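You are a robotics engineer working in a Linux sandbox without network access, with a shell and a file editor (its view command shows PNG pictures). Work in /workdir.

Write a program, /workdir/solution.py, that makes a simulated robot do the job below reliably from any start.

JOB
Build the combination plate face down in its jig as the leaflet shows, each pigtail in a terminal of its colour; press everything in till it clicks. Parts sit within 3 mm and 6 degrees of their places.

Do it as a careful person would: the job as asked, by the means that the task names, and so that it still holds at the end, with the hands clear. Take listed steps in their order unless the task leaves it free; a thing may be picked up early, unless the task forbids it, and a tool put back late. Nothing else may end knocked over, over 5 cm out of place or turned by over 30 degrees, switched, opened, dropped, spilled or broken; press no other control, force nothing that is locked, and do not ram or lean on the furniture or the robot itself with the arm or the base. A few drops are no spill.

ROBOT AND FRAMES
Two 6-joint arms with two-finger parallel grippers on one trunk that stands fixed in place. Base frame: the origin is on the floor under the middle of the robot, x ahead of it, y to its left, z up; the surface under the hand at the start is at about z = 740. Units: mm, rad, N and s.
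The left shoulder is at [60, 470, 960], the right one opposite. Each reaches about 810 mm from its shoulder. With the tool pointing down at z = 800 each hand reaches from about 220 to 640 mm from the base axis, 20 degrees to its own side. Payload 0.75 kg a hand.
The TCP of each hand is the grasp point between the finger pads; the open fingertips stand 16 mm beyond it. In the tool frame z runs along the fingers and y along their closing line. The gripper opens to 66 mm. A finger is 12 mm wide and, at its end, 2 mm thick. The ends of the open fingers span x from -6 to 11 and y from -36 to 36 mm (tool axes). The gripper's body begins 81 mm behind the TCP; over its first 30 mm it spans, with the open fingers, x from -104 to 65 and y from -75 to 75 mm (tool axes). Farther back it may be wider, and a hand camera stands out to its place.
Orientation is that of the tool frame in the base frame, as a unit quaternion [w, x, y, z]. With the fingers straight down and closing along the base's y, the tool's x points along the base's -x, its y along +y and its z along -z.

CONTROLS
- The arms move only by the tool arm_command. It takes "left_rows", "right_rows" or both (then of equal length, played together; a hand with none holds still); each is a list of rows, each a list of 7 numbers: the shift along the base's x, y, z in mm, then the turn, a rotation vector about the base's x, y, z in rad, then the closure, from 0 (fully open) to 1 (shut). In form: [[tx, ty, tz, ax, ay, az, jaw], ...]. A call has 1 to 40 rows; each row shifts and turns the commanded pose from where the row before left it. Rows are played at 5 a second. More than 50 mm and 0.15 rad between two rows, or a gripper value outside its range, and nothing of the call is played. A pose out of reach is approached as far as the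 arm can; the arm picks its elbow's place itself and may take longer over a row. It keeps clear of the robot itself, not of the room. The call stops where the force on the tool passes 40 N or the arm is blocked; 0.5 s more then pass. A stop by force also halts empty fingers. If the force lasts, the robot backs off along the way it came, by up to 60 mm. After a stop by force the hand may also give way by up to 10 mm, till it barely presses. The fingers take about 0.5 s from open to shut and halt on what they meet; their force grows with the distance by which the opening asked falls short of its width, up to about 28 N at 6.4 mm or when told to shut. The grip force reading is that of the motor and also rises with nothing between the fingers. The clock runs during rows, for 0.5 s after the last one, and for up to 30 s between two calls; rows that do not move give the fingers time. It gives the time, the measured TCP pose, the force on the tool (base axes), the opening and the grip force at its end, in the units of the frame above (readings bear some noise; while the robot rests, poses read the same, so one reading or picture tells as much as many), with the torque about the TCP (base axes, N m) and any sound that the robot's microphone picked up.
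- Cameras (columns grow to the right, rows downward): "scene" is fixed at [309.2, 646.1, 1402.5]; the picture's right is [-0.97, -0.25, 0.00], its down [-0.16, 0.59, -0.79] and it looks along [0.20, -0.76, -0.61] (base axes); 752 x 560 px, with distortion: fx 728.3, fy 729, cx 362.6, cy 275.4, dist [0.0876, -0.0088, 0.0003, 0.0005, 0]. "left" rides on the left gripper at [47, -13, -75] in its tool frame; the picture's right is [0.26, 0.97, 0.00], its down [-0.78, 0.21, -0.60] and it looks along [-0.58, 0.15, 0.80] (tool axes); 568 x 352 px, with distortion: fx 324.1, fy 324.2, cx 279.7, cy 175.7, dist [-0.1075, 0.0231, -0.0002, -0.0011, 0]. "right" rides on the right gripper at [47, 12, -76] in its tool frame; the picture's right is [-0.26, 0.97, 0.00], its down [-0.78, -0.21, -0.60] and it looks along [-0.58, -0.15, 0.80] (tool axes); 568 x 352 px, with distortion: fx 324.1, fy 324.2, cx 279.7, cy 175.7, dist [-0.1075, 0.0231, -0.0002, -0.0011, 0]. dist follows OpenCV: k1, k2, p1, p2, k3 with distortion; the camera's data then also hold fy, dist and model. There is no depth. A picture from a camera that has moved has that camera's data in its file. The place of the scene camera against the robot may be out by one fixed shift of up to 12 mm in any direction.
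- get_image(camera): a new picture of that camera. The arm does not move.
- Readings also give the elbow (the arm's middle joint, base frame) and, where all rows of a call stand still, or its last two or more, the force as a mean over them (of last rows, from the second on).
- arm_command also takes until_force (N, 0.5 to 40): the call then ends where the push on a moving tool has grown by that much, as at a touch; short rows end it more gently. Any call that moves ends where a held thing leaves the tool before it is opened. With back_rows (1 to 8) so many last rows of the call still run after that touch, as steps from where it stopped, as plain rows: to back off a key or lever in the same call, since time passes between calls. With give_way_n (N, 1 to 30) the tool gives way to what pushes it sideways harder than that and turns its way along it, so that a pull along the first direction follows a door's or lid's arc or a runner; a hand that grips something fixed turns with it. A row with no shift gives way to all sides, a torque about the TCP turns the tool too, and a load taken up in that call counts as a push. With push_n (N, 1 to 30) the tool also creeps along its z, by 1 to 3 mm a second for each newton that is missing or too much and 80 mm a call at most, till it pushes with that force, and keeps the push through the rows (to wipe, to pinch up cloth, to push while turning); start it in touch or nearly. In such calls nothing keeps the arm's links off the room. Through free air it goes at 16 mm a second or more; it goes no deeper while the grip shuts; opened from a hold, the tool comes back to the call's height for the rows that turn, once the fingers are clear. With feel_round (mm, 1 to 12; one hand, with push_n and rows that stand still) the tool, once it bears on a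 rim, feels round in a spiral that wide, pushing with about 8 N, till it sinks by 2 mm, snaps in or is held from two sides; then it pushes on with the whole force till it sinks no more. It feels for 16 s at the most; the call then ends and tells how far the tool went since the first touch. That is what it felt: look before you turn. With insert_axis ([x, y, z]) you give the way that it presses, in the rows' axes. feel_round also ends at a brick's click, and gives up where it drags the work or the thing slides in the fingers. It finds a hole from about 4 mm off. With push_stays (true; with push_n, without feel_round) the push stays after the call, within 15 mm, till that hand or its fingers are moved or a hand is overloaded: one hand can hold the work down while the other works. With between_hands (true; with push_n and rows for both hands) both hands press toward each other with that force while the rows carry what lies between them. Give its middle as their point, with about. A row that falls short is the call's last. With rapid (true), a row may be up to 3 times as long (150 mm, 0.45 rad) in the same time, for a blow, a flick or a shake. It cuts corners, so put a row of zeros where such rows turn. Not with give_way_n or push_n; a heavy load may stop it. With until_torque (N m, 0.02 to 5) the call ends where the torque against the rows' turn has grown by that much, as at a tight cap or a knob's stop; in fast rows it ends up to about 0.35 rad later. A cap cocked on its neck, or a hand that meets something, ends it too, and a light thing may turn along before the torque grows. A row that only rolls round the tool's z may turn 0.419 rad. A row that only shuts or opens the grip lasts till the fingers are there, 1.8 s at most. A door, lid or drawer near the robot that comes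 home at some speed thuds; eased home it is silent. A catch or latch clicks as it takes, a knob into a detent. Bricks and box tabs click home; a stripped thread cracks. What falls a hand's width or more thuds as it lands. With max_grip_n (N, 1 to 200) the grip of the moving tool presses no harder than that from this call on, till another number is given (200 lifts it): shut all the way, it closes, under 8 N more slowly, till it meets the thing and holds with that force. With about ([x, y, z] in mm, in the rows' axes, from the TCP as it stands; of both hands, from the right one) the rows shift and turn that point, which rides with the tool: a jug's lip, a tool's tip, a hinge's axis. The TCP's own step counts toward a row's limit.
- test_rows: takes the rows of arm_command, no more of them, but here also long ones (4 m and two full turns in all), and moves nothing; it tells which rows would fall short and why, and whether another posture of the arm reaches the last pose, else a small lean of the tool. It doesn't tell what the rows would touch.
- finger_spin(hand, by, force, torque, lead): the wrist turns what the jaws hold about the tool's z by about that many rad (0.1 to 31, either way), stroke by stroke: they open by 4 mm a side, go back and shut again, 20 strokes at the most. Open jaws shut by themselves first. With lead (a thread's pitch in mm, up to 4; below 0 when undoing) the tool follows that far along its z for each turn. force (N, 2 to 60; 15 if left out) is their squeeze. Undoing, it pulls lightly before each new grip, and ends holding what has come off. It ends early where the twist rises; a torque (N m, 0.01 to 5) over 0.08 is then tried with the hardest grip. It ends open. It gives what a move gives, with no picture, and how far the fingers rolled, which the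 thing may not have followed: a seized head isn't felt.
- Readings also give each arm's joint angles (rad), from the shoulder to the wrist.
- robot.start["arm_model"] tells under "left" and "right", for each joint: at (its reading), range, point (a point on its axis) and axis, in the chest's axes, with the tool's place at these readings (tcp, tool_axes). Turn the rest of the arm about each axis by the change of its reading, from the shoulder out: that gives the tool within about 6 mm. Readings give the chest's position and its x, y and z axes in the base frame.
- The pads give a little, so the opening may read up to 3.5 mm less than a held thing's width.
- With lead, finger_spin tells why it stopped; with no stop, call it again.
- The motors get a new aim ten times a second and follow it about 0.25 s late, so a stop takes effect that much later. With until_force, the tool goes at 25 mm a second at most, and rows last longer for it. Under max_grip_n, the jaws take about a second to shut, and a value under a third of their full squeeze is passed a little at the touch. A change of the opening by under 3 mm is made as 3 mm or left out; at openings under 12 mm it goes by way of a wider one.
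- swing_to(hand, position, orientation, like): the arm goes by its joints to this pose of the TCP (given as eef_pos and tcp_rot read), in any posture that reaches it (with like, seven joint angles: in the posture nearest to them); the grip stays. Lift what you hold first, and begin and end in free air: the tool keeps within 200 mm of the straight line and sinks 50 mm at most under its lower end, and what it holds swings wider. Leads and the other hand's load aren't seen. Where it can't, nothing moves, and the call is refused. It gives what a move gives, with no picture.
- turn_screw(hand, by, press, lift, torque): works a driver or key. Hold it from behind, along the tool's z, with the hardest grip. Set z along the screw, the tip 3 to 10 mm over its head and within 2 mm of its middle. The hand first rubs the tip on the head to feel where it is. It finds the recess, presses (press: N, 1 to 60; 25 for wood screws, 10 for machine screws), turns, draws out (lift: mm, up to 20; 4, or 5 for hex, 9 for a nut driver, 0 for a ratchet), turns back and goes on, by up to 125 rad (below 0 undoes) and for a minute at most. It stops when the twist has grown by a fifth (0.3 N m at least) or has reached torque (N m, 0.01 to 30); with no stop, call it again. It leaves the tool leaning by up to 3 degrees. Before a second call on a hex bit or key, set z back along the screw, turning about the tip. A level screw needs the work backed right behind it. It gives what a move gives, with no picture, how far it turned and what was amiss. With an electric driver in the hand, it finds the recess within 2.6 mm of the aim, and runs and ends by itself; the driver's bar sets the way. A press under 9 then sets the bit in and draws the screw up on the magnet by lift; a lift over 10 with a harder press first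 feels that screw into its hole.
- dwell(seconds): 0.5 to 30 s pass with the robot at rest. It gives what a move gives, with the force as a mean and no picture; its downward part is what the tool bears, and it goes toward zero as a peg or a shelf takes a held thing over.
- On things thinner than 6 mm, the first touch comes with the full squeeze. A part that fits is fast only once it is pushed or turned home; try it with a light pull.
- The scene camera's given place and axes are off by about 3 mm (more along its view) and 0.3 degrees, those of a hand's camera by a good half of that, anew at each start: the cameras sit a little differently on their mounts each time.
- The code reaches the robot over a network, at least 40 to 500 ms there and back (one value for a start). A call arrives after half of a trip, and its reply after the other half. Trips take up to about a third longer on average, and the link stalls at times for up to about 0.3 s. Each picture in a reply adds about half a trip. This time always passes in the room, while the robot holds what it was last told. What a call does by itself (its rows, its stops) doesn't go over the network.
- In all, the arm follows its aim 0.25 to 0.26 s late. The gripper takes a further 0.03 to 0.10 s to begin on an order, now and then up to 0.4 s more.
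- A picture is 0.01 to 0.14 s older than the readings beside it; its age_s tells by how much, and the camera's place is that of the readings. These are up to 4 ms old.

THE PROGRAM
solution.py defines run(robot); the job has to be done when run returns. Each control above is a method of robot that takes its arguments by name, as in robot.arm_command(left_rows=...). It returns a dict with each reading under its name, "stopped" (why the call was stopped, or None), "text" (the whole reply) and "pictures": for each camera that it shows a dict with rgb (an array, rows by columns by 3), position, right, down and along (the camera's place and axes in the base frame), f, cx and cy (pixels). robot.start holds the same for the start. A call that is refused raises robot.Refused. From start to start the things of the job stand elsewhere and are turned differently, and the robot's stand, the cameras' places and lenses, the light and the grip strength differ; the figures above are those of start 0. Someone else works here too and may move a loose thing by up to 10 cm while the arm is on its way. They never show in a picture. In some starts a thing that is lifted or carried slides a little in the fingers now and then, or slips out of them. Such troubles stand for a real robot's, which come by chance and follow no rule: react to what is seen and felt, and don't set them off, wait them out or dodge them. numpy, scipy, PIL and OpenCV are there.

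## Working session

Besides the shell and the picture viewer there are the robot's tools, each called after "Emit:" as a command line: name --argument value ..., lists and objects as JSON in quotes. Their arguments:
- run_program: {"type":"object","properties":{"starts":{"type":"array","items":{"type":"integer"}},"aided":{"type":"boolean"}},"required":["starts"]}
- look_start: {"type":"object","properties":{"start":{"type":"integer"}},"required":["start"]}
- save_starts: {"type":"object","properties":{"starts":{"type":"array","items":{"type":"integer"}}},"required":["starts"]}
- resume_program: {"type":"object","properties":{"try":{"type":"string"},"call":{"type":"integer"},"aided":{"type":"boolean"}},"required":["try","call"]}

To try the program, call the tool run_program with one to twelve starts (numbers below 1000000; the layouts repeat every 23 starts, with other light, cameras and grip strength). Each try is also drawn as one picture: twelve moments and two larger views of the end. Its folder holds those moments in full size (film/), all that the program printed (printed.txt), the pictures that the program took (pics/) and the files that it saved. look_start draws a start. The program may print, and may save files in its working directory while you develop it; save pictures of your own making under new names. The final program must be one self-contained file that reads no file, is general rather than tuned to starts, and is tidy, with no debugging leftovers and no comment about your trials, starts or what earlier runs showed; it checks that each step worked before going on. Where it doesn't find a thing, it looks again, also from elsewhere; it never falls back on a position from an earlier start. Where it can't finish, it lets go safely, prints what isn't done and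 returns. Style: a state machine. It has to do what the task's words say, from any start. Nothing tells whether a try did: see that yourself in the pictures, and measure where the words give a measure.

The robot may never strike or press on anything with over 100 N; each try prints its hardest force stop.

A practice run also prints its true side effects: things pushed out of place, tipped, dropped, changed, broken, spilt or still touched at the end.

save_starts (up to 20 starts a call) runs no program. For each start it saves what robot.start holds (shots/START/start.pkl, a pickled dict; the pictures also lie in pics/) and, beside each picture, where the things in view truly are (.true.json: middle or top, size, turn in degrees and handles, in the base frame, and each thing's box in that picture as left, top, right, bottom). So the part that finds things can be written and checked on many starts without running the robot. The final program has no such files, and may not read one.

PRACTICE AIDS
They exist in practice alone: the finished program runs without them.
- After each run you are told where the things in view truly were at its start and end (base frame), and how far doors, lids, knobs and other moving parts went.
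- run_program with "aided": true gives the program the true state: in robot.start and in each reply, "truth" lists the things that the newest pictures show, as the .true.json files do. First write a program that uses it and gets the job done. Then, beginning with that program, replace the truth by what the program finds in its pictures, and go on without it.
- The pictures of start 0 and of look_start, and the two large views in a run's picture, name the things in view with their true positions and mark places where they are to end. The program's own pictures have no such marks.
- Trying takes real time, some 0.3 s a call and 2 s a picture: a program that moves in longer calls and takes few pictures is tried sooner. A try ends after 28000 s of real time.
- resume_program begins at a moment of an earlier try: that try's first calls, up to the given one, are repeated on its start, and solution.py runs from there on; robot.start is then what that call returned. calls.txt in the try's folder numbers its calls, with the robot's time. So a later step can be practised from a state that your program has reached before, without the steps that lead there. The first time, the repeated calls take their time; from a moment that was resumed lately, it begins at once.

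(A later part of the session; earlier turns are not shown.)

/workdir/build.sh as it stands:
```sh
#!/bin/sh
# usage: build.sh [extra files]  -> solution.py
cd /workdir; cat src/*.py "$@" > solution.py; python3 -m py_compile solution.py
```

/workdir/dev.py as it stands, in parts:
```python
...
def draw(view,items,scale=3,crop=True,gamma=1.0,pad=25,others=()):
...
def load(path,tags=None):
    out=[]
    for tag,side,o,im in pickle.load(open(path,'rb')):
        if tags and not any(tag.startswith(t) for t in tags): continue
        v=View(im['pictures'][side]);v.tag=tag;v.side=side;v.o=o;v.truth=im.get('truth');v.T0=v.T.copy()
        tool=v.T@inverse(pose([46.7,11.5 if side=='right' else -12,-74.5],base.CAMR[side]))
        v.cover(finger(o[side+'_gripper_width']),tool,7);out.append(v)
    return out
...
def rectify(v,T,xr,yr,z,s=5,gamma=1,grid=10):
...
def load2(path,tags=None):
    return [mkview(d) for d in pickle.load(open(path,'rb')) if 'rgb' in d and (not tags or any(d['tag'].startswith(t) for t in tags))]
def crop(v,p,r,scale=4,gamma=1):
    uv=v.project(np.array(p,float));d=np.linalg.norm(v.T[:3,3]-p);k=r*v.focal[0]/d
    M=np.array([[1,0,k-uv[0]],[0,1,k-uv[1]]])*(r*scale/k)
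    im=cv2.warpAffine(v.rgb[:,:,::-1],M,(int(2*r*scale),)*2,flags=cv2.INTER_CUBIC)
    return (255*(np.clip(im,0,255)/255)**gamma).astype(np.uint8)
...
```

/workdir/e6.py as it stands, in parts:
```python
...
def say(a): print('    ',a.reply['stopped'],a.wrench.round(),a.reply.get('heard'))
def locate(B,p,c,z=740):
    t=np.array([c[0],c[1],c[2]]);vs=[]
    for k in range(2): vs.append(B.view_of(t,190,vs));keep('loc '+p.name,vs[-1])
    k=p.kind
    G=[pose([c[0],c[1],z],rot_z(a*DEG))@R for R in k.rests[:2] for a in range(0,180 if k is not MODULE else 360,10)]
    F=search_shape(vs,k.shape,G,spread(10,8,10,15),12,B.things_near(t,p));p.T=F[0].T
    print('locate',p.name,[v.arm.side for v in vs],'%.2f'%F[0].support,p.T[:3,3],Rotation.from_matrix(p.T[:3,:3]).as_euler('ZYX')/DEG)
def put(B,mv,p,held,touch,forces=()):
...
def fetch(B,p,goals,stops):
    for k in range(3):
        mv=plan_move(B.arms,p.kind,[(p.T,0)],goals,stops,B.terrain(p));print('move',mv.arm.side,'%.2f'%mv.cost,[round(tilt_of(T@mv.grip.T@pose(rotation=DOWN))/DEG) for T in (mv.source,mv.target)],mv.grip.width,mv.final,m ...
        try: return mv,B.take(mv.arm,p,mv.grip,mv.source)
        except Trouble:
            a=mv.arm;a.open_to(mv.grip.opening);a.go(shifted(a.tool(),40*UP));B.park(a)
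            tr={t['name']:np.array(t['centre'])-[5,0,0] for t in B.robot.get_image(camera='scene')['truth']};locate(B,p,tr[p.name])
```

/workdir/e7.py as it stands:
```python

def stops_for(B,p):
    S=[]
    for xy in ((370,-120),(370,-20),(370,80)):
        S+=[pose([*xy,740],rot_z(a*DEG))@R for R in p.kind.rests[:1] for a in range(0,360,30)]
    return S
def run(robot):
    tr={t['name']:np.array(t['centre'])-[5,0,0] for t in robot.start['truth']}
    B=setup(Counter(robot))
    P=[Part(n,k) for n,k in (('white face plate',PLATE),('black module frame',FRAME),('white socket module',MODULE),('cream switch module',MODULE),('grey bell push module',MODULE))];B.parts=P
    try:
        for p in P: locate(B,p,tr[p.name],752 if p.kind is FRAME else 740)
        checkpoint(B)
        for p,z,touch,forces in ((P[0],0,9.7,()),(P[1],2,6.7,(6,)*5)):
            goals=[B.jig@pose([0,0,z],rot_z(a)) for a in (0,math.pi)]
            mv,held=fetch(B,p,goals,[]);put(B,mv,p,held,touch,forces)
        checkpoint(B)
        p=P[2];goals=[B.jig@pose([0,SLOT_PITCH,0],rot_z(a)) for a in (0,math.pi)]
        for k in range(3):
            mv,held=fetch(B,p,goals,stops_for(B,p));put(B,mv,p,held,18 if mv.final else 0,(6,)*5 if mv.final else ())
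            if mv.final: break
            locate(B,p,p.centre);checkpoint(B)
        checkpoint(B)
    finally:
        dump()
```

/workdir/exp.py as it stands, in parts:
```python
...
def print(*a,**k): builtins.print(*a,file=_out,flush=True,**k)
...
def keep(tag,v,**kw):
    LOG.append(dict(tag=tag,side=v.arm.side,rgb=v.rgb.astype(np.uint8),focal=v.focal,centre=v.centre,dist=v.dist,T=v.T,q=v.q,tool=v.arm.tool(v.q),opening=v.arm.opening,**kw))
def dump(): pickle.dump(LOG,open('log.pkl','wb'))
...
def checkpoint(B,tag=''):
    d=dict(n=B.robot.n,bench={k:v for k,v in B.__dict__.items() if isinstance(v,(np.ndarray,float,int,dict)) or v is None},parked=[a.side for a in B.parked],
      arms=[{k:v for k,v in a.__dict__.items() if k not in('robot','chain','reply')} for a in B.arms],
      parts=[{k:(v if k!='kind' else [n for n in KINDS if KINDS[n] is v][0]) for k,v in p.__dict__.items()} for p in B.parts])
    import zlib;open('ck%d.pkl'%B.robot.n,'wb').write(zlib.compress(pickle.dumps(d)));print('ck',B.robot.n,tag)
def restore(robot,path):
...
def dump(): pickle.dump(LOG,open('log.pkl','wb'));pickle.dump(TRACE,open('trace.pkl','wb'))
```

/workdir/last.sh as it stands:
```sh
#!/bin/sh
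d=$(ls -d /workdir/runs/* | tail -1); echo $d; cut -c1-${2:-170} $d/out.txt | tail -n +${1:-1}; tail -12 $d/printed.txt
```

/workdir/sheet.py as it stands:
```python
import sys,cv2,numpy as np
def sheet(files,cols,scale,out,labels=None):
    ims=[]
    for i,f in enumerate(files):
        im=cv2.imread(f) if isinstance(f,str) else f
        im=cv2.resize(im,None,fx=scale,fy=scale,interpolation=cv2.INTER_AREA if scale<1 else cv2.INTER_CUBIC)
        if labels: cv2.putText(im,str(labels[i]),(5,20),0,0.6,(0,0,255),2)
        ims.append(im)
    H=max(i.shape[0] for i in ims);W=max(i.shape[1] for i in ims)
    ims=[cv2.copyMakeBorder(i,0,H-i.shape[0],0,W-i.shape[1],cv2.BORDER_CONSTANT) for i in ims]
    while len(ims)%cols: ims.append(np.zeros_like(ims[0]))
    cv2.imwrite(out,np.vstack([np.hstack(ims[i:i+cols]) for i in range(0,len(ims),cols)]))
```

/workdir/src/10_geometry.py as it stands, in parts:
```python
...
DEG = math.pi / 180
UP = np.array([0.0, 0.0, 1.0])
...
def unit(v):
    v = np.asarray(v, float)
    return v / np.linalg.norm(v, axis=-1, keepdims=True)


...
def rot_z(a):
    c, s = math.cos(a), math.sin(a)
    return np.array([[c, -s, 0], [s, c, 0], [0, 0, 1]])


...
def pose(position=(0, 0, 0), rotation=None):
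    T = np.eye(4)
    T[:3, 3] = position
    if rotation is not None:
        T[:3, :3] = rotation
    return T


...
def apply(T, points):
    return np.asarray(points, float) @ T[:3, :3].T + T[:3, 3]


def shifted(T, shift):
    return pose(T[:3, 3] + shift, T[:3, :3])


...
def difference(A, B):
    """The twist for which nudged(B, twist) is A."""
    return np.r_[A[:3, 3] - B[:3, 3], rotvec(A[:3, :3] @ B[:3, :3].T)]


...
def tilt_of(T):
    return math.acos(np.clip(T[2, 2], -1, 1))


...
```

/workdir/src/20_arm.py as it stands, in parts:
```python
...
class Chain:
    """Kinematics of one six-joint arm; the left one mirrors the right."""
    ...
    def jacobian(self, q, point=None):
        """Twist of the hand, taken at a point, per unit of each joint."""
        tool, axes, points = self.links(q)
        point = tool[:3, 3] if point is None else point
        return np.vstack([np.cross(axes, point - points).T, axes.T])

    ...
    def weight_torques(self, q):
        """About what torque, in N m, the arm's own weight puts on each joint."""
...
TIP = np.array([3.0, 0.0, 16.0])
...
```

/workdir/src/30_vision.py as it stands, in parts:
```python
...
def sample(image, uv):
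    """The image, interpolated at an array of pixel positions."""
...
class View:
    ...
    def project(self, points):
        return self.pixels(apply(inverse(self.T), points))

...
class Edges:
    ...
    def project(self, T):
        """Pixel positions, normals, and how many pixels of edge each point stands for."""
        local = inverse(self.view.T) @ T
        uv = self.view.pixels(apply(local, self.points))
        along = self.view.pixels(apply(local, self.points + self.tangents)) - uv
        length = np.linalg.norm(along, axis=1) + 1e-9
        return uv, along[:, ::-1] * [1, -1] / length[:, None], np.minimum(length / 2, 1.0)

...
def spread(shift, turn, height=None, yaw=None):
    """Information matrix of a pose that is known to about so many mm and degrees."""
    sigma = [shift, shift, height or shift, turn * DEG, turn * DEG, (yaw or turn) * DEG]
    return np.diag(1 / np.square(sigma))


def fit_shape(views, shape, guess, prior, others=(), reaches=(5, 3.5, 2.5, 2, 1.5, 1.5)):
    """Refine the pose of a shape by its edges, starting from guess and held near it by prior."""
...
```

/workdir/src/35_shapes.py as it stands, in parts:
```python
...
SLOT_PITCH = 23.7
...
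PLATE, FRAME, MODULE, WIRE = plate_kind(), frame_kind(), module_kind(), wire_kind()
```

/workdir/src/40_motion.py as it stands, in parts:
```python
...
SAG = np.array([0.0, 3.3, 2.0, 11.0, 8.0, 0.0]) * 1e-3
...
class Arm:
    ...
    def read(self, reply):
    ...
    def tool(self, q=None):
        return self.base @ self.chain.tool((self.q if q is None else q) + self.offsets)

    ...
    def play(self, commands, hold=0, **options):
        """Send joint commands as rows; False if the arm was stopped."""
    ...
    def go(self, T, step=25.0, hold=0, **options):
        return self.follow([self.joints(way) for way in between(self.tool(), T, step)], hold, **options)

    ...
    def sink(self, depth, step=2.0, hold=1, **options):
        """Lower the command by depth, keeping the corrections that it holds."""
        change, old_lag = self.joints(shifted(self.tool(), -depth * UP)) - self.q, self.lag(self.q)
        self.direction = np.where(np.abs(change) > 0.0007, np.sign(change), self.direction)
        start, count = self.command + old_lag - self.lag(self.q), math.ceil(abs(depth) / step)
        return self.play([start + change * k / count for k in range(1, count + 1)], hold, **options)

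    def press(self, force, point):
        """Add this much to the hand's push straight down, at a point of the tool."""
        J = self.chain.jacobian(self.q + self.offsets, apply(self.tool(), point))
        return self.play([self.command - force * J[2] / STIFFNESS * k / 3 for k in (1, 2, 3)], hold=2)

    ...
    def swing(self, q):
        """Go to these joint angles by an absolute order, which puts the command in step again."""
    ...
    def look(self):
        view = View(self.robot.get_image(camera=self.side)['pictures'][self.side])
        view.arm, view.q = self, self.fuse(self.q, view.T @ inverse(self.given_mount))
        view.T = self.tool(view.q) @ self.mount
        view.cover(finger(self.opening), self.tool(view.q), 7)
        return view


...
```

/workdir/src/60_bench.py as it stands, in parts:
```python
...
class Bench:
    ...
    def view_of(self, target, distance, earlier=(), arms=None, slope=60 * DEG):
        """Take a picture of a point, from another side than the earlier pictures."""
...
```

```bash
cd /workdir && ./last.sh 9
```

```text
/workdir/runs/015_start0
ck 88 
move right 0.29 [5, 5] 2.2 True [485.92 -29.65 757.47]
take white face plate miss 0.3 [ 0.82 -0.62 -0.18] [-0.03  0.07  0.05] width 1.5 of 2.2
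  in hand 0.54 [ 0.09 -0.57  1.08] [ 0.84 -0.   -0.07]
  lowered miss 0.3 [-0.12 -0.21 -0.07] [ 0.2  -0.07  0.04]     None [ -10.  -10.    5. -130.  100.  -40.] None
  seen 0.77 [ 0.02 -0.46  0.8 ] [-0.25 -0.48 -0.4 ]
move left 1.37 [25, 25] 53 True [485.92 -29.65 759.47]
take black module frame miss 0.7 [-0.65  0.02  0.66] [-0.29  0.67 -0.03] width 51.9 of 53
  in hand 0.72 [ 0.2   0.67 -0.47] [-0.05  0.58 -0.72]
  lowered miss 0.4 [ 0.56 -1.    2.71] [ 0.19 -0.15 -0.01]     None [ -2.   2.   7. 290. 120. -80.] None
  press 6 [ 0.22 -0.81  2.33] [-0.07  0.07 -0.02]     None [ -10.    9.   11. -150. -180.  110.] None
  press 6 [ 0.33 -1.21  2.17] [-0.12  0.06  0.17]     None [  6.  -5.  20. -90. 220. -80.] None
  press 6 [ 0.36 -0.95  1.32] [-0.14  0.01  0.29]     None [  14.  -13.   22. -140.   60.  -20.] snap
  seen 0.59 [-1.37 -0.37  2.81] [0.42 0.21 0.26]
ck 146 
move right 7.58 [40, 50] 40 False [ 370. -120.  740.]
take white socket module miss 0.5 [-0.11 -0.09 -0.5 ] [ 0.11  0.   -0.02] width 39.3 of 40
  in hand 0.75 [0.21 0.32 0.24] [-0.34  0.13 -0.11]
  lowered miss 0.5 [ 0.37  0.28 -0.18] [ 0.22  0.22 -0.12]     None [   1.    5.    3. -200.  -80. -150.] None
locate white socket module ['right', 'right'] 0.65 [ 369.89 -118.79  739.89] [30.    0.66  0.15]
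ck 176 
move right 0.72 [20, 20] 40 True [486.05  -5.95 757.46]
take white socket module miss 0.6 [ 0.32  0.27 -0.02] [ 0.04 -0.45  0.27] width 39.6 of 40
  in hand 0.73 [-0.05  0.06 -0.93] [ 0.11 -1.17  0.16]
  lowered miss 0.4 [0.2  1.02 1.76] [-0.31 -0.49 -0.15]     None [  11.    7.   12. -160.  570.  180.] None
  press 6 [0.4  0.87 1.11] [ 0.03 -0.53 -0.24]     None [ -2.  -4.  13. 270. 200. -10.] None
  press 6 [0.06 0.6  1.17] [-0.21 -0.55 -0.24]     None [ -3.  -4.  15. 370. -50. -60.] None
  press 6 [0.26 0.64 1.02] [-0.2  -0.61 -0.25]     None [  15.   13.   22. -150.  360.   70.] None
  press 6 [-0.49 -0.33  0.83] [-0.44 -0.48  0.03]     None [  -3.   -3.   26.  350. -220.  -70.] None
  press 6 [-0.32 -0.34  0.27] [-0.48 -0.57  0.06]     None [ 14.  13.  30. 120. 190.  60.] None
  seen 0.80 [-1.27  1.4   1.53] [ 2.6  -0.06  0.4 ]
ck 204 
```

```bash
cd /workdir && cat > t2.py <<'EOF'
from dev import *
import sys
T=pickle.load(open(sys.argv[1]+'/trace.pkl','rb'))
np.set_printoptions(precision=1,suppress=True,linewidth=200)
lo,hi=int(sys.argv[2]),int(sys.argv[3])
for t in T:
    if lo<=t['n']<=hi:
        c=Chain(t['side']);tau=-c.jacobian(t['q']).T@t['w']/1000
        d=(t['cmd']-t['q']+SAG*c.weight_torques(t['q']))*1000
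        print(t['n'],t['who'][1][:6].ljust(6),'d',' '.join('%5.1f'%x for x in d),'| tau',' '.join('%5.2f'%x for x in tau),'| dq',' '.join('%5.1f'%x for x in (t['q']-last)*1000))
    last=t['q']
EOF
python3 t2.py runs/015_start0 180 201;python3 t2.py runs/015_start0 131 141
```

```text
180 follow d   2.2  20.3   5.9  -1.6  -0.3  -3.1 | tau  0.37  1.40  1.12  0.00  0.10  0.05 | dq   1.8  26.8   1.9  12.3 -26.4 -10.5
181 follow d   0.9  21.6   5.9   0.0  -0.6  -3.9 | tau  0.09  1.51  1.50 -0.17  0.32  0.03 | dq   1.3  11.4   1.1   3.4 -12.0  -7.1
182 settle d   3.9  20.6   6.5  -8.8  -3.6   6.1 | tau  0.54  1.50  1.33 -0.14  0.25 -0.05 | dq  -0.2   5.3   2.2  -0.1  -8.4 -10.0
183 sink   d   3.7  20.7   6.6  -0.9  -3.9   5.1 | tau  0.47  1.84  1.70 -0.12  0.39  0.01 | dq   0.2   6.9   0.2   0.8  -6.4  -3.4
184 open_t d   3.3  20.7   6.5  -0.6  -3.9   3.6 | tau  0.28  1.97  0.37 -0.01 -0.27  0.03 | dq   0.4   0.1   0.2  -0.3   0.0   1.5
185 follow d   0.5 -26.6  -3.6  -1.6  -0.1   3.7 | tau -0.03 -2.65 -1.99  0.26 -0.23 -0.04 | dq   2.2 -55.7 -10.0 -27.5  68.0  38.0
186 follow d   0.4  20.1  16.4   5.4 -12.2  -4.0 | tau  0.68  1.79  1.21  0.00  0.32 -0.05 | dq  46.8 406.3 -929.0 -169.9 292.9 782.0
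187 travel d  -2.6  21.6  15.0   5.3 -10.0  -0.2 | tau -0.44  2.50  2.00 -0.25  0.77  0.04 | dq  -2.3   9.8  19.1   3.2 -30.2 -12.2
189 follow d   2.6  21.6  -1.8   1.7   1.5  -1.1 | tau -1.05 -1.69 -3.70 -0.09 -3.15 -0.03 | dq   5.7  34.3 -30.9 -19.4  11.9  14.3
190 follow d   1.7  23.0   0.8   7.6  -0.8  -1.7 | tau -0.49  0.09 -1.33 -0.02 -1.49  0.01 | dq   0.8   5.4  16.8   1.3 -20.5  -7.3
191 settle d   2.3  17.5  15.3  -1.1  -9.2  -1.7 | tau -0.09  1.25  0.40 -0.14 -0.31 -0.04 | dq   4.4  23.0  -1.6  -8.6 -22.2  -0.0
192 sink   d   2.5  24.4   9.3  -1.7  -4.3  -3.6 | tau  1.64  9.31  6.92 -0.41  2.53  0.00 | dq  -0.2   3.0  10.6   7.4 -18.9  -1.9
193 press  d   4.2  43.9   4.2 -11.7  12.6   1.2 | tau  0.69  7.71  3.45 -0.54 -0.15 -0.09 | dq  -1.7  -5.3  14.1   5.5 -12.7  -4.8
194 press  d   2.9  57.7  15.4 -11.9  13.4  -2.1 | tau  0.09  8.98  4.13 -0.67  0.03 -0.06 | dq   1.3   0.5  -2.2  -4.2   3.6   3.4
195 press  d   2.8  71.9  23.9 -15.8  19.1  -2.1 | tau  1.28 17.05 12.41 -0.92  4.55 -0.04 | dq   0.1   0.1   0.5  -0.6  -1.4  -0.0
196 press  d   2.9  86.0  33.4 -19.1  17.5   1.4 | tau  0.12 15.96  8.07 -0.93  0.77 -0.02 | dq  -0.1   0.2  -0.6  -1.0   5.9  -3.4
197 press  d   2.6  99.5  42.2 -22.0  23.2   1.6 | tau  1.14 22.49 15.42 -1.30  5.15 -0.01 | dq   0.4   0.8   0.1  -1.5  -1.5  -0.2
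198 put    d   2.1  30.9  -7.5  -0.1   5.1   1.5 | tau  1.22  5.23  1.79  0.25 -0.75  0.05 | dq   0.5  -2.8   4.9   0.1  -3.4  -0.1
199 open_t d   2.0  30.6  -7.6  -0.1   5.2   1.4 | tau  0.31  1.27  0.54  0.03 -0.14  0.00 | dq   0.1   0.2   0.1   0.0  -0.1   0.0
200 follow d   0.0 -25.5 -10.6  -3.1   8.1   6.4 | tau -0.61 -2.74 -1.70 -0.05 -0.35 -0.00 | dq   2.6 -40.7 -29.2  -8.6  71.3  16.1
201 follow d   1.7 -18.0  -1.8  -1.8   4.0  -3.2 | tau -0.58 -1.46  0.22 -0.27  0.99 -0.00 | dq  93.6 -202.7 259.8 -445.3 -17.3 -342.3
131 follow d  -0.8  25.3  -8.2  -5.4   5.0   3.7 | tau -1.82 -1.68 -3.34 -0.16 -3.00 -0.03 | dq  -1.4  28.7 -22.3  -3.2   5.4 -18.0
132 follow d   2.9  20.4   3.2  -2.0  -5.4   4.6 | tau -0.63  0.36 -1.07 -0.11 -1.61  0.04 | dq   1.9  13.8  -8.9  -1.4 -10.7  -5.2
133 settle d   1.4  21.1  11.2  -0.8  -6.7   2.4 | tau  0.31  0.71 -0.07  0.05 -0.47  0.04 | dq   4.2  11.4  -0.1  -9.6  -4.8   4.8
134 settle d   1.6  19.2  18.0  -0.1 -10.2   0.6 | tau -0.54 -0.19 -2.69  0.02 -3.04  0.02 | dq  -0.1   7.0  -8.7  -0.7   1.1   4.7
135 settle d  -2.1  23.5  10.6  -2.1   4.7   3.5 | tau -0.12  4.51  2.29 -0.16  0.27  0.14 | dq  -1.6   0.6   0.2   5.1   2.0  -0.5
136 settle d  -1.6  24.5   9.5  -4.5   4.0   3.9 | tau -0.57  4.26  1.66 -0.23 -0.32  0.09 | dq  -0.5  -0.2   1.1   1.3   0.7  -0.4
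137 sink   d  -1.8  30.5   9.5   0.0  -9.4  -0.4 | tau -0.05  4.01  1.71 -0.22 -0.34  0.02 | dq   0.2   0.0   0.5   0.4  -4.2  -1.5
138 press  d   0.1  47.5  11.9 -14.3  -0.1   4.9 | tau -0.89  5.37  1.15 -0.58 -1.59 -0.02 | dq  -1.9  -2.1   7.0   7.9  -3.8  -5.3
139 press  d  -0.4  62.0  21.3 -20.5   7.7   1.4 | tau  0.61 14.31  8.89 -1.45  2.44 -0.02 | dq   0.6   0.3   0.1  -0.5  -2.3   3.5
140 press  d  -0.4  78.9  23.4 -27.2  19.6   1.6 | tau  1.25 18.08 12.62 -1.70  4.81 -0.01 | dq  -0.0  -2.1   7.3   0.2  -6.4  -0.2
141 put    d  -0.7  32.2   0.7  -6.6  -1.2   2.0 | tau  1.13  7.50  3.96 -0.45  0.40 -0.00 | dq   0.3   2.2  -5.6  -1.0   4.3  -0.3
```

```bash
cd /workdir && cat > e8.py <<'EOF'
def run(robot):
    B=restore(robot,'/workdir/runs/015_start0/ck176.pkl');a=B.right
    t=[t for t in pickle.load(open('/workdir/runs/015_start0/trace.pkl','rb')) if t['n']==197][0]
    a.read(robot.start);a.command=t['cmd'];a.direction=t['dir'];a.jaw=1.0;T0=a.tool();B.robot.n=197
    def rep(tag):
        d=difference(a.tool(),T0);print(tag,d[:3],d[3:]/DEG,a.opening,end='');say(a)
    rep('start')
    for k in range(3):
        a.press(3,TIP);rep('press')
        if a.reply['stopped']: break
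    for f in (20,30):
        a.read(robot.arm_command(right_rows=[[0]*6+[1]]*10,push_n=f,insert_axis=[0,0,-1]));rep('push');print(a.reply['text'][:300])
    a.swing(a.q);rep('sw')
    for k in range(4):
        a.press(-5,TIP);rep('pull')
    dump()
EOF
./build.sh exp.py e6.py e8.py
```

```text
(no output)
```

Emit:
resume_program --try "015_start0" --call 197

```text
start 0: the program ran to its end; ended at 337 s after 8 calls; force stops 2, the hardest at 46 N; side effects: combi socket is still touched; picture: runs/016_start0/film.png
truly, at the start (base frame, mm): white face plate middle [313.0, -52.0, 744.0], turned 64.0 degrees; black module frame middle [558.0, 168.0, 761.0], turned -129.0 degrees; white socket module middle [311.0, -208.0, 751.0], turned 84.0 degrees; cream switch module middle [624.0, -107.0, 751.0], turned 88.0 degrees; grey bell push module middle [628.0, -34.0, 751.0], turned 68.0 degrees; blue pigtail middle [548.0, -168.0, 788.0], turned -90.0 degrees; green pigtail middle [549.0, -200.0, 788.0], turned -90.0 degrees; red pigtail middle [511.0, -167.0, 788.0], turned -90.0 degrees; black pigtail middle [548.0, -232.0, 788.0], turned -90.0 degrees; brown pigtail middle [511.0, -198.0, 788.0], turned -90.0 degrees; yellow pigtail middle [547.0, -264.0, 788.0], turned -90.0 degrees; white pigtail middle [512.0, -232.0, 788.0], turned -90.0 degrees; third blue terminal lever middle [443.0, -364.0, 776.0], turned to 60.0 degrees (shut 0.0, open 60.0); third orange terminal lever middle [460.0, -356.0, 776.0], turned to 60.0 degrees (shut 0.0, open 60.0); second blue terminal lever middle [452.0, -382.0, 776.0], turned to 60.0 degrees (shut 0.0, open 60.0); second orange terminal lever middle [469.0, -374.0, 776.0], turned to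 60.0 degrees (shut 0.0, open 60.0)
truly, at the end (base frame, mm): white face plate middle [491.0, -28.0, 775.0], turned -90.0 degrees; black module frame middle [491.0, -27.0, 780.0], turned 90.0 degrees; white socket module middle [491.0, -2.0, 785.0], turned 90.0 degrees; cream switch module middle [624.0, -107.0, 751.0], turned 88.0 degrees; grey bell push module middle [628.0, -34.0, 751.0], turned 68.0 degrees; brown pigtail middle [511.0, -198.0, 788.0], turned -90.0 degrees; white pigtail middle [512.0, -232.0, 788.0], turned -90.0 degrees; combination plate leaflet middle [787.0, 6.0, 873.0], turned -90.0 degrees; third orange terminal lever middle [460.0, -356.0, 776.0], turned to 60.0 degrees (shut 0.0, open 60.0); third blue terminal lever middle [443.0, -364.0, 776.0], turned to 60.0 degrees (shut 0.0, open 60.0); second orange terminal lever middle [469.0, -374.0, 776.0], turned to 60.0 degrees (shut 0.0, open 60.0); lever-terminal switch middle [460.0, -378.0, 754.0], turned -65.0 degrees; second blue terminal lever middle [452.0, -382.0, 776.0], turned to 60.0 degrees (shut 0.0, open 60.0); first orange terminal lever middle [477.0, -392.0, 776.0], turned to 60.0 degrees (shut 0.0, open 60.0); first blue terminal lever middle [460.0, -399.0, 776.0], turned to 60.0 degrees (shut 0.0, open 60.0)
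truly, parts that move: third blue terminal lever turns from 0 (shut) to 60 (open) degrees: 60 at the start, 60 to 60 on the way, 60 at the end; third orange terminal lever turns from 0 (shut) to 60 (open) degrees: 60 at the start, 60 to 60 on the way, 60 at the end; second blue terminal lever turns from 0 (shut) to 60 (open) degrees: 60 at the start, 60 to 60 on the way, 60 at the end; second orange terminal lever turns from 0 (shut) to 60 (open) degrees: 60 at the start, 60 to 60 on the way, 60 at the end; first blue terminal lever turns from 0 (shut) to 60 (open) degrees: 60 at the start, 60 to 60 on the way, 60 at the end; first orange terminal lever turns from 0 (shut) to 60 (open) degrees: 60 at the start, 60 to 60 on the way, 60 at the end
```

```bash
cd /workdir && ./last.sh 1 300
```

```text
/workdir/runs/016_start0
start [0. 0. 0.] [0. 0. 0.] 39.6     None [ 14.  14.  30. 120. 160.  20.] None
press [-0.44 -0.63 -0.82] [-0.1  -0.12 -0.03] 39.6     stopped in row 4 (right hand): the force on the tool passed its limit at 40 N (the readings are from after the stop); the commanded pose is now the measured one [  -6.   -5.    4.    0. -200.  -60.] None
push [ 1.8   0.83 -0.98] [ 0.81 -0.41  0.06] 39.6     None [ -11.  -13.   22. -450.  950.  320.] None
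time: 328.1
left_eef_pos: [334.7, 427.6, 999.8]
left_tcp_rot: [0.008, -0.028, 1.0, -0.009]
left_wrist_force: [-0.2, -0.2, -1.1]
left_mean force: [-1.02, -0.3, -0.96]
left_wrist_torque: [0.04, -0.11, 0.06]
left_gripper_width: 66.0
left_grasp_force: 0.0
left_joint angles: [0.143, -0.257, 0.0, 2.049, 0
push [ 1.5   0.61 -0.75] [ 0.91 -0.26  0.15] 39.6     stopped in row 6 (right hand): the force on the tool passed its limit at 46 N (the readings are from after the stop); the commanded pose is now the measured one [  -2.   -2.    7.   80. -230.  -50.] None
time: 329.9
left_eef_pos: [334.7, 427.6, 999.8]
left_tcp_rot: [0.008, -0.028, 1.0, -0.009]
left_wrist_force: [-1.9, -0.7, -1.8]
left_mean force: [-1.14, -0.26, -1.21]
left_wrist_torque: [0.06, -0.14, 0.04]
left_gripper_width: 66.0
left_grasp_force: 0.0
left_joint angles: [0.143, -0.257, 0.0, 2.049, 
sw [ 1.35  0.63 -0.69] [ 0.89 -0.25  0.17] 39.6     None [  2.   2.   2.  20. -10.   0.] None
pull [ 1.23  0.59 -0.25] [ 0.88 -0.22  0.18] 39.6     None [   2.    2.   -3. -210.  120.  -30.] None
pull [1.28 1.13 4.62] [ 0.74 -0.1   0.26] 39.6     None [ -16.  -17.   -2. -130.  150.   10.] None
pull [1.25 3.17 7.63] [ 1.01 -0.28  0.32] 39.6     None [  -8.  -10.   -2. -580.  480.  200.] None
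pull [1.27 5.22 9.44] [ 1.6  -0.26  0.36] 39.6     None [ -12.  -11.   -4. -560.  590.  210.] None
```

```bash
cd /workdir && python3 - <<'EOF'
import pickle,zlib
for f in ('ck146','ck176','ck204'):
    d=pickle.loads(zlib.decompress(open('runs/015_start0/%s.pkl'%f,'rb').read()));print(f,[a['heard'] for a in d['arms']])
EOF
cat > t1.py <<'EOF'
from dev import *
V=load2('runs/015_start0/log.pkl',['held white so','done white so'])
ims=[draw(v,[(MODULE.shape,v.d['P'])],scale=1.5,crop=False) for v in V[:2]]
v=V[-1];ims+=[crop(v,v.d['P'][:3,3]+[0,-15,15],60,7,g) for g in (1,2.2)]
sheet(ims,2,0.8,'v/t.png')
EOF
python3 t1.py
```

```text
ck146 [[], ['snap']]
ck176 [[], ['snap']]
ck204 [[], ['snap']]
```

View /workdir/v/t.png

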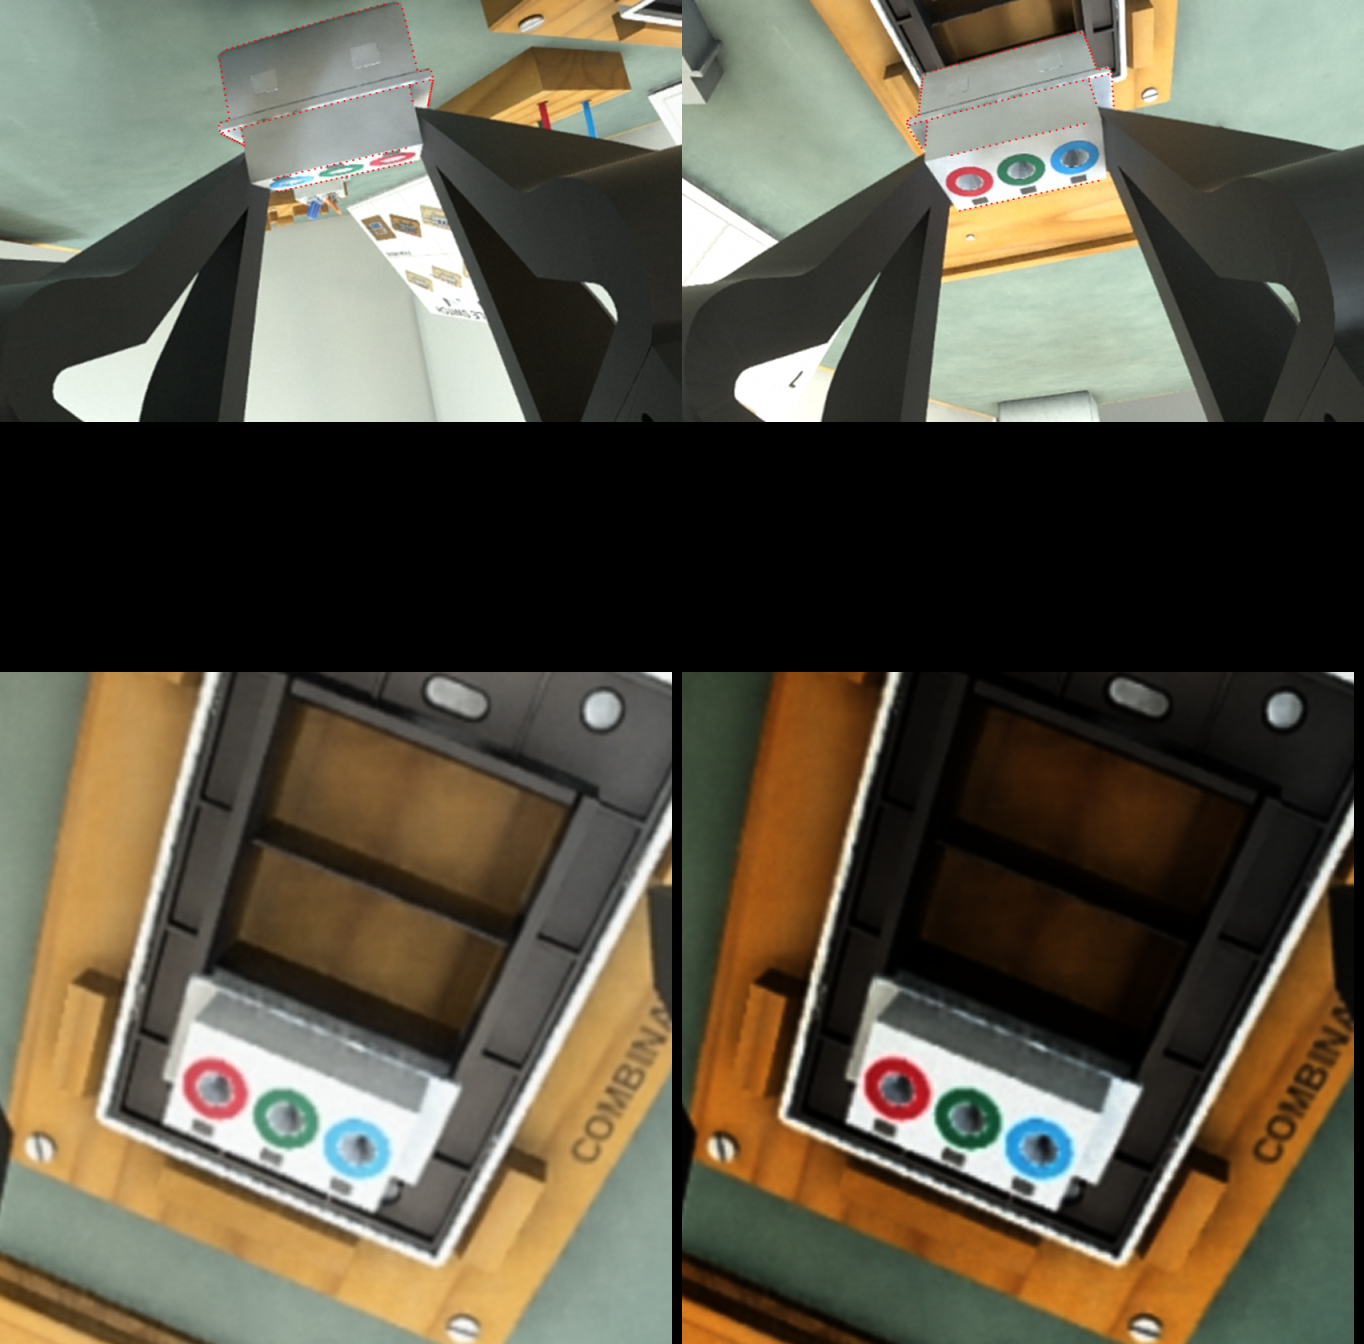

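```bash
cd /workdir && cat > t1.py <<'EOF'
from dev import *
import zlib
V=load2('runs/015_start0/log.pkl')
ck=pickle.loads(zlib.decompress(open('runs/015_start0/ck88.pkl','rb').read()));P={p['name']:p['T'] for p in ck['parts']}
ims=[]
for v in V:
    if v.tag.startswith('held white so') or v.tag.startswith('done white so'): T=v.d['P']
    elif v.tag.startswith('loc') and 'module' in v.tag and 'frame' not in v.tag and 'socket' not in v.tag: T=P[v.tag[4:]]
    else: continue
    c=unit(v.T[:3,3]-apply(T,[0,0,34]))@T[:3,2];print(v.tag,'%.2f'%c)
    if c>0.25: ims.append(rectify(v,T,(-25,25),(-15,15),34,s=10,grid=5))
sheet(ims,3,1,'v/t.png')
EOF
python3 t1.py
```

```text
loc cream switch module 0.16
loc cream switch module -0.58
loc grey bell push module -0.55
loc grey bell push module -0.08
held white socket module 0.17
held white socket module 0.65
done white socket module 0.87
```

View /workdir/v/t.png

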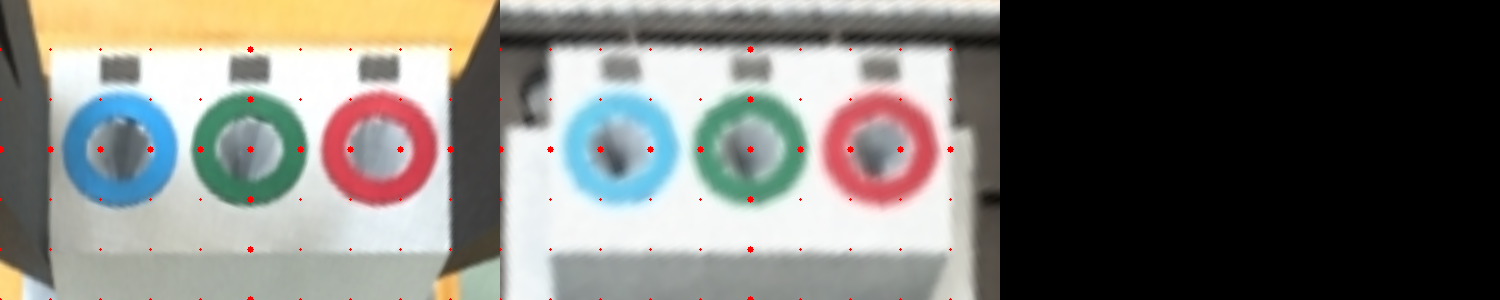

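```bash
cd /workdir
cat > e8.py <<'EOF'
def orient(B,p):
    v=B.view_of(p.centre,170,slope=75*DEG);p.T=fit_shape([v],MODULE.shape,p.T,spread(1,1)).T;keep('top '+p.name,v,P=p.T)
    xs=np.linspace(-16,16,33);d=[sample(v.rgb,v.project(apply(p.T,np.c_[xs,xs*0+y,xs*0+34]))).mean() for y in (-8,8)];print('buttons',d)
    if d[1]<d[0]: p.T=p.T@pose(rotation=rot_z(math.pi))
def run(robot):
    B=restore(robot,'/workdir/runs/015_start0/ck176.pkl');P=B.parts
    try:
        for p,y in zip(P[2:],(1,0,-1)):
            goals=[B.jig@pose([0,y*SLOT_PITCH,0])]
            for k in range(3):
                if tilt_of(p.T)<0.3: orient(B,p)
                mv,held=fetch(B,p,goals,stops_for(B,p));put(B,mv,p,held,18 if mv.final else 0,(5,)*5 if mv.final else ())
                if mv.final: break
                locate(B,p,p.centre)
            checkpoint(B)
    finally:
        dump()
EOF
./build.sh exp.py e6.py e7.py e8.py
```

```text
(no output)
```

Emit:
resume_program --try "015_start0" --call 176

```text
start 0: the program crashed; ended at 346 s after 36 calls; force stops 0; side effects: none; picture: runs/017_start0/film.png
truly, at the start (base frame, mm): white face plate middle [313.0, -52.0, 744.0], turned 64.0 degrees; black module frame middle [558.0, 168.0, 761.0], turned -129.0 degrees; white socket module middle [311.0, -208.0, 751.0], turned 84.0 degrees; cream switch module middle [624.0, -107.0, 751.0], turned 88.0 degrees; grey bell push module middle [628.0, -34.0, 751.0], turned 68.0 degrees; blue pigtail middle [548.0, -168.0, 788.0], turned -90.0 degrees; green pigtail middle [549.0, -200.0, 788.0], turned -90.0 degrees; red pigtail middle [511.0, -167.0, 788.0], turned -90.0 degrees; black pigtail middle [548.0, -232.0, 788.0], turned -90.0 degrees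; brown pigtail middle [511.0, -198.0, 788.0], turned -90.0 degrees; yellow pigtail middle [547.0, -264.0, 788.0], turned -90.0 degrees; white pigtail middle [512.0, -232.0, 788.0], turned -90.0 degrees; third blue terminal lever middle [443.0, -364.0, 776.0], turned to 60.0 degrees (shut 0.0, open 60.0); third orange terminal lever middle [460.0, -356.0, 776.0], turned to 60.0 degrees (shut 0.0, open 60.0); second blue terminal lever middle [452.0, -382.0, 776.0], turned to 60.0 degrees (shut 0.0, open 60.0); second orange terminal lever middle [469.0, -374.0, 776.0], turned to 60.0 degrees (shut 0.0, open 60.0)
truly, at the end (base frame, mm): white face plate middle [490.0, -29.0, 762.0], turned -90.0 degrees; black module frame middle [490.0, -29.0, 768.0], turned 90.0 degrees; white socket module middle [490.0, -5.0, 775.0], turned -90.0 degrees; cream switch module middle [624.0, -107.0, 751.0], turned 88.0 degrees; grey bell push module middle [628.0, -34.0, 751.0], turned 68.0 degrees; blue pigtail middle [548.0, -168.0, 788.0], turned -90.0 degrees; green pigtail middle [549.0, -200.0, 788.0], turned -90.0 degrees; red pigtail middle [511.0, -167.0, 788.0], turned -90.0 degrees; black pigtail middle [548.0, -232.0, 788.0], turned -90.0 degrees; brown pigtail middle [511.0, -198.0, 788.0], turned -90.0 degrees; combination plate leaflet middle [787.0, 6.0, 873.0], turned -90.0 degrees; third orange terminal lever middle [460.0, -356.0, 776.0], turned to 60.0 degrees (shut 0.0, open 60.0); third blue terminal lever middle [443.0, -364.0, 776.0], turned to 60.0 degrees (shut 0.0, open 60.0); second blue terminal lever middle [452.0, -382.0, 776.0], turned to 60.0 degrees (shut 0.0, open 60.0); lever-terminal switch middle [460.0, -378.0, 754.0], turned -65.0 degrees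; first blue terminal lever middle [460.0, -399.0, 776.0], turned to 60.0 degrees (shut 0.0, open 60.0)
truly, parts that move: third blue terminal lever turns from 0 (shut) to 60 (open) degrees: 60 at the start, 60 to 60 on the way, 60 at the end; third orange terminal lever turns from 0 (shut) to 60 (open) degrees: 60 at the start, 60 to 60 on the way, 60 at the end; second blue terminal lever turns from 0 (shut) to 60 (open) degrees: 60 at the start, 60 to 60 on the way, 60 at the end; second orange terminal lever turns from 0 (shut) to 60 (open) degrees: 60 at the start, 60 to 60 on the way, 60 at the end; first blue terminal lever turns from 0 (shut) to 60 (open) degrees: 60 at the start, 60 to 60 on the way, 60 at the end
Traceback (most recent call last):
  File "solution.py", line 1262, in run
    mv,held=fetch(B,p,goals,stops_for(B,p));put(B,mv,p,held,18 if mv.final else 0,(5,)*5 if mv.final else ())
            ~~~~~^^^^^^^^^^^^^^^^^^^^^^^^^^
  File "solution.py", line 1221, in fetch
    mv=plan_move(B.arms,p.kind,[(p.T,0)],goals,stops,B.terrain(p));print('move',mv.arm.side,'%.2f'%mv.cost,[round(tilt_of(T@mv.grip.T@pose(rotation=DOWN))/DEG) for T in (mv.source,mv.target)],mv.grip.width,mv.final,mv.target[:3,3])
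                                                                                ^^^^^^
AttributeError: 'NoneType' object has no attribute 'arm'
```

```bash
cd /workdir && ./last.sh 1 150
```

```text
/workdir/runs/017_start0
buttons [np.float32(254.68307), np.float32(211.38625)]
move right 0.76 [20, 20] 40 True [486.05  -5.95 757.46]
take white socket module miss 0.6 [ 0.37 -0.47 -0.14] [0.05 0.02 0.03] width 39.3 of 40
  in hand 0.77 [-0.13 -0.44 -1.77] [ 0.42 -2.25  0.13]
  lowered miss 1.3 [0.97 1.68 2.85] [ 0.13 -0.61 -0.45]     None [   4.    2.   12. -280.  520.  210.] None
  press 5 [0.77 2.27 2.76] [ 0.32 -0.6  -0.36]     None [ -6.  -5.  14.  90. -80. -30.] None
  press 5 [0.71 2.41 2.52] [ 0.37 -0.62 -0.27]     None [  -4.   -3.   17.  320.  -30. -100.] None
  press 5 [0.6  2.31 2.5 ] [ 0.34 -0.58 -0.25]     None [ 10.   9.  22.  20. 210.  70.] None
  press 5 [1.05 2.62 2.31] [ 0.48 -0.64 -0.35]     None [  5.   4.  29. 310.  80.   0.] None
  press 5 [1.01 2.35 2.18] [ 0.44 -0.58 -0.35]     None [ 16.  14.  31. 220. 360. -20.] None
  seen 0.71 [-2.26  1.03  5.73] [ 0.4   0.05 -0.09]
ck 212 
Traceback (most recent call last):
  File "solution.py", line 1262, in run
    mv,held=fetch(B,p,goals,stops_for(B,p));put(B,mv,p,held,18 if mv.final else 0,(5,)*5 if mv.final else ())
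            ~~~~~^^^^^^^^^^^^^^^^^^^^^^^^^^
  File "solution.py", line 1221, in fetch
    mv=plan_move(B.arms,p.kind,[(p.T,0)],goals,stops,B.terrain(p));print('move',mv.arm.side,'%.2f'%mv.cost,[round(tilt_of(T@mv.grip.T@pose(rotation=DOWN))/DEG) for T in (mv.source,mv.target)],mv.grip.width,mv.final,mv.target[:3,3])
                                                                                ^^^^^^
AttributeError: 'NoneType' object has no attribute 'arm'
```

```bash
cd /workdir && python3 t2.py runs/017_start0 194 208 | cut -c1-12 | tr '\n' ' '; cat > e9.py <<'EOF'
def run(robot):
    B=restore(robot,'/workdir/runs/015_start0/ck176.pkl');a=B.right;N=int(open('/workdir/N').read())
    t=[t for t in pickle.load(open('/workdir/runs/017_start0/trace.pkl','rb')) if t['n']==N][0]
    a.read(robot.start);a.command=t['cmd'];a.direction=t['dir'];a.jaw=1.0;T0=a.tool();B.robot.n=N
    def rep(tag):
        d=difference(a.tool(),T0);print(tag,d[:3],d[3:]/DEG,a.opening,a.wrench[:3],{k:v for k,v in a.reply.items() if not k.startswith(('left','right','chest','text','pictures','time'))})
    rep('start')
    for k in range(4): a.sink(4);rep('sink')
    for k in range(9): a.sink(1);rep('sink')
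    c0=a.command
    for k in range(2): a.press(5,TIP);rep('press')
    a.play([c0],1);rep('rel')
    a.go(shifted(a.tool(),50*UP),4,2);rep('up')
    keep('x',a.look())
    dump()
EOF
python3 - <<'EOF'
import pickle
T=pickle.load(open('/workdir/runs/017_start0/trace.pkl','rb'))
n=[t['n'] for t in T if t['who'][1]=='sink'][-1]-1;print(n);open('/workdir/N','w').write(str(n))
EOF
./build.sh exp.py e6.py e9.py
```

```text
194 settle d 195 settle d 196 settle d 197 settle d 198 settle d 199 settle d 200 sink   d 201 press  d 202 press  d 203 press  d 204 press  d 205 press  d 206 put    d 207 open_t d 208 follow d 199
```

Emit:
resume_program --try "017_start0" --call 199

```text
start 0: the program ran to its end; ended at 349 s after 18 calls; force stops 1, the hardest at 40 N; side effects: combi socket is still touched; picture: runs/018_start0/film.png
truly, at the start (base frame, mm): white face plate middle [313.0, -52.0, 744.0], turned 64.0 degrees; black module frame middle [558.0, 168.0, 761.0], turned -129.0 degrees; white socket module middle [311.0, -208.0, 751.0], turned 84.0 degrees; cream switch module middle [624.0, -107.0, 751.0], turned 88.0 degrees; grey bell push module middle [628.0, -34.0, 751.0], turned 68.0 degrees; blue pigtail middle [548.0, -168.0, 788.0], turned -90.0 degrees; green pigtail middle [549.0, -200.0, 788.0], turned -90.0 degrees; red pigtail middle [511.0, -167.0, 788.0], turned -90.0 degrees; black pigtail middle [548.0, -232.0, 788.0], turned -90.0 degrees; brown pigtail middle [511.0, -198.0, 788.0], turned -90.0 degrees; yellow pigtail middle [547.0, -264.0, 788.0], turned -90.0 degrees; white pigtail middle [512.0, -232.0, 788.0], turned -90.0 degrees; third blue terminal lever middle [443.0, -364.0, 776.0], turned to 60.0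 degrees (shut 0.0, open 60.0); third orange terminal lever middle [460.0, -356.0, 776.0], turned to 60.0 degrees (shut 0.0, open 60.0); second blue terminal lever middle [452.0, -382.0, 776.0], turned to 60.0 degrees (shut 0.0, open 60.0); second orange terminal lever middle [469.0, -374.0, 776.0], turned to 60.0 degrees (shut 0.0, open 60.0)
truly, at the end (base frame, mm): white face plate middle [497.0, -24.0, 771.0], turned -90.0 degrees; black module frame middle [497.0, -24.0, 777.0], turned 90.0 degrees; white socket module middle [497.0, 0.0, 838.0], turned -90.0 degrees; cream switch module middle [624.0, -107.0, 751.0], turned 88.0 degrees; grey bell push module middle [628.0, -34.0, 751.0], turned 68.0 degrees; blue pigtail middle [548.0, -168.0, 788.0], turned -90.0 degrees; green pigtail middle [549.0, -200.0, 788.0], turned -90.0 degrees; red pigtail middle [511.0, -167.0, 788.0], turned -90.0 degrees; black pigtail middle [548.0, -232.0, 788.0], turned -90.0 degrees; brown pigtail middle [511.0, -198.0, 788.0], turned -90.0 degrees; combination plate leaflet middle [787.0, 6.0, 873.0], turned -90.0 degrees; third orange terminal lever middle [460.0, -356.0, 776.0], turned to 60.0 degrees (shut 0.0, open 60.0); third blue terminal lever middle [443.0, -364.0, 776.0], turned to 60.0 degrees (shut 0.0, open 60.0); second orange terminal lever middle [469.0, -374.0, 776.0], turned to 60.0 degrees (shut 0.0, open 60.0); second blue terminal lever middle [452.0, -382.0, 776.0], turned to 60.0 degrees (shut 0.0, open 60.0); lever-terminal switch middle [460.0, -378.0, 754.0], turned -65.0 degrees
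truly, parts that move: third blue terminal lever turns from 0 (shut) to 60 (open) degrees: 60 at the start, 60 to 60 on the way, 60 at the end; third orange terminal lever turns from 0 (shut) to 60 (open) degrees: 60 at the start, 60 to 60 on the way, 60 at the end; second blue terminal lever turns from 0 (shut) to 60 (open) degrees: 60 at the start, 60 to 60 on the way, 60 at the end; second orange terminal lever turns from 0 (shut) to 60 (open) degrees: 60 at the start, 60 to 60 on the way, 60 at the end
```

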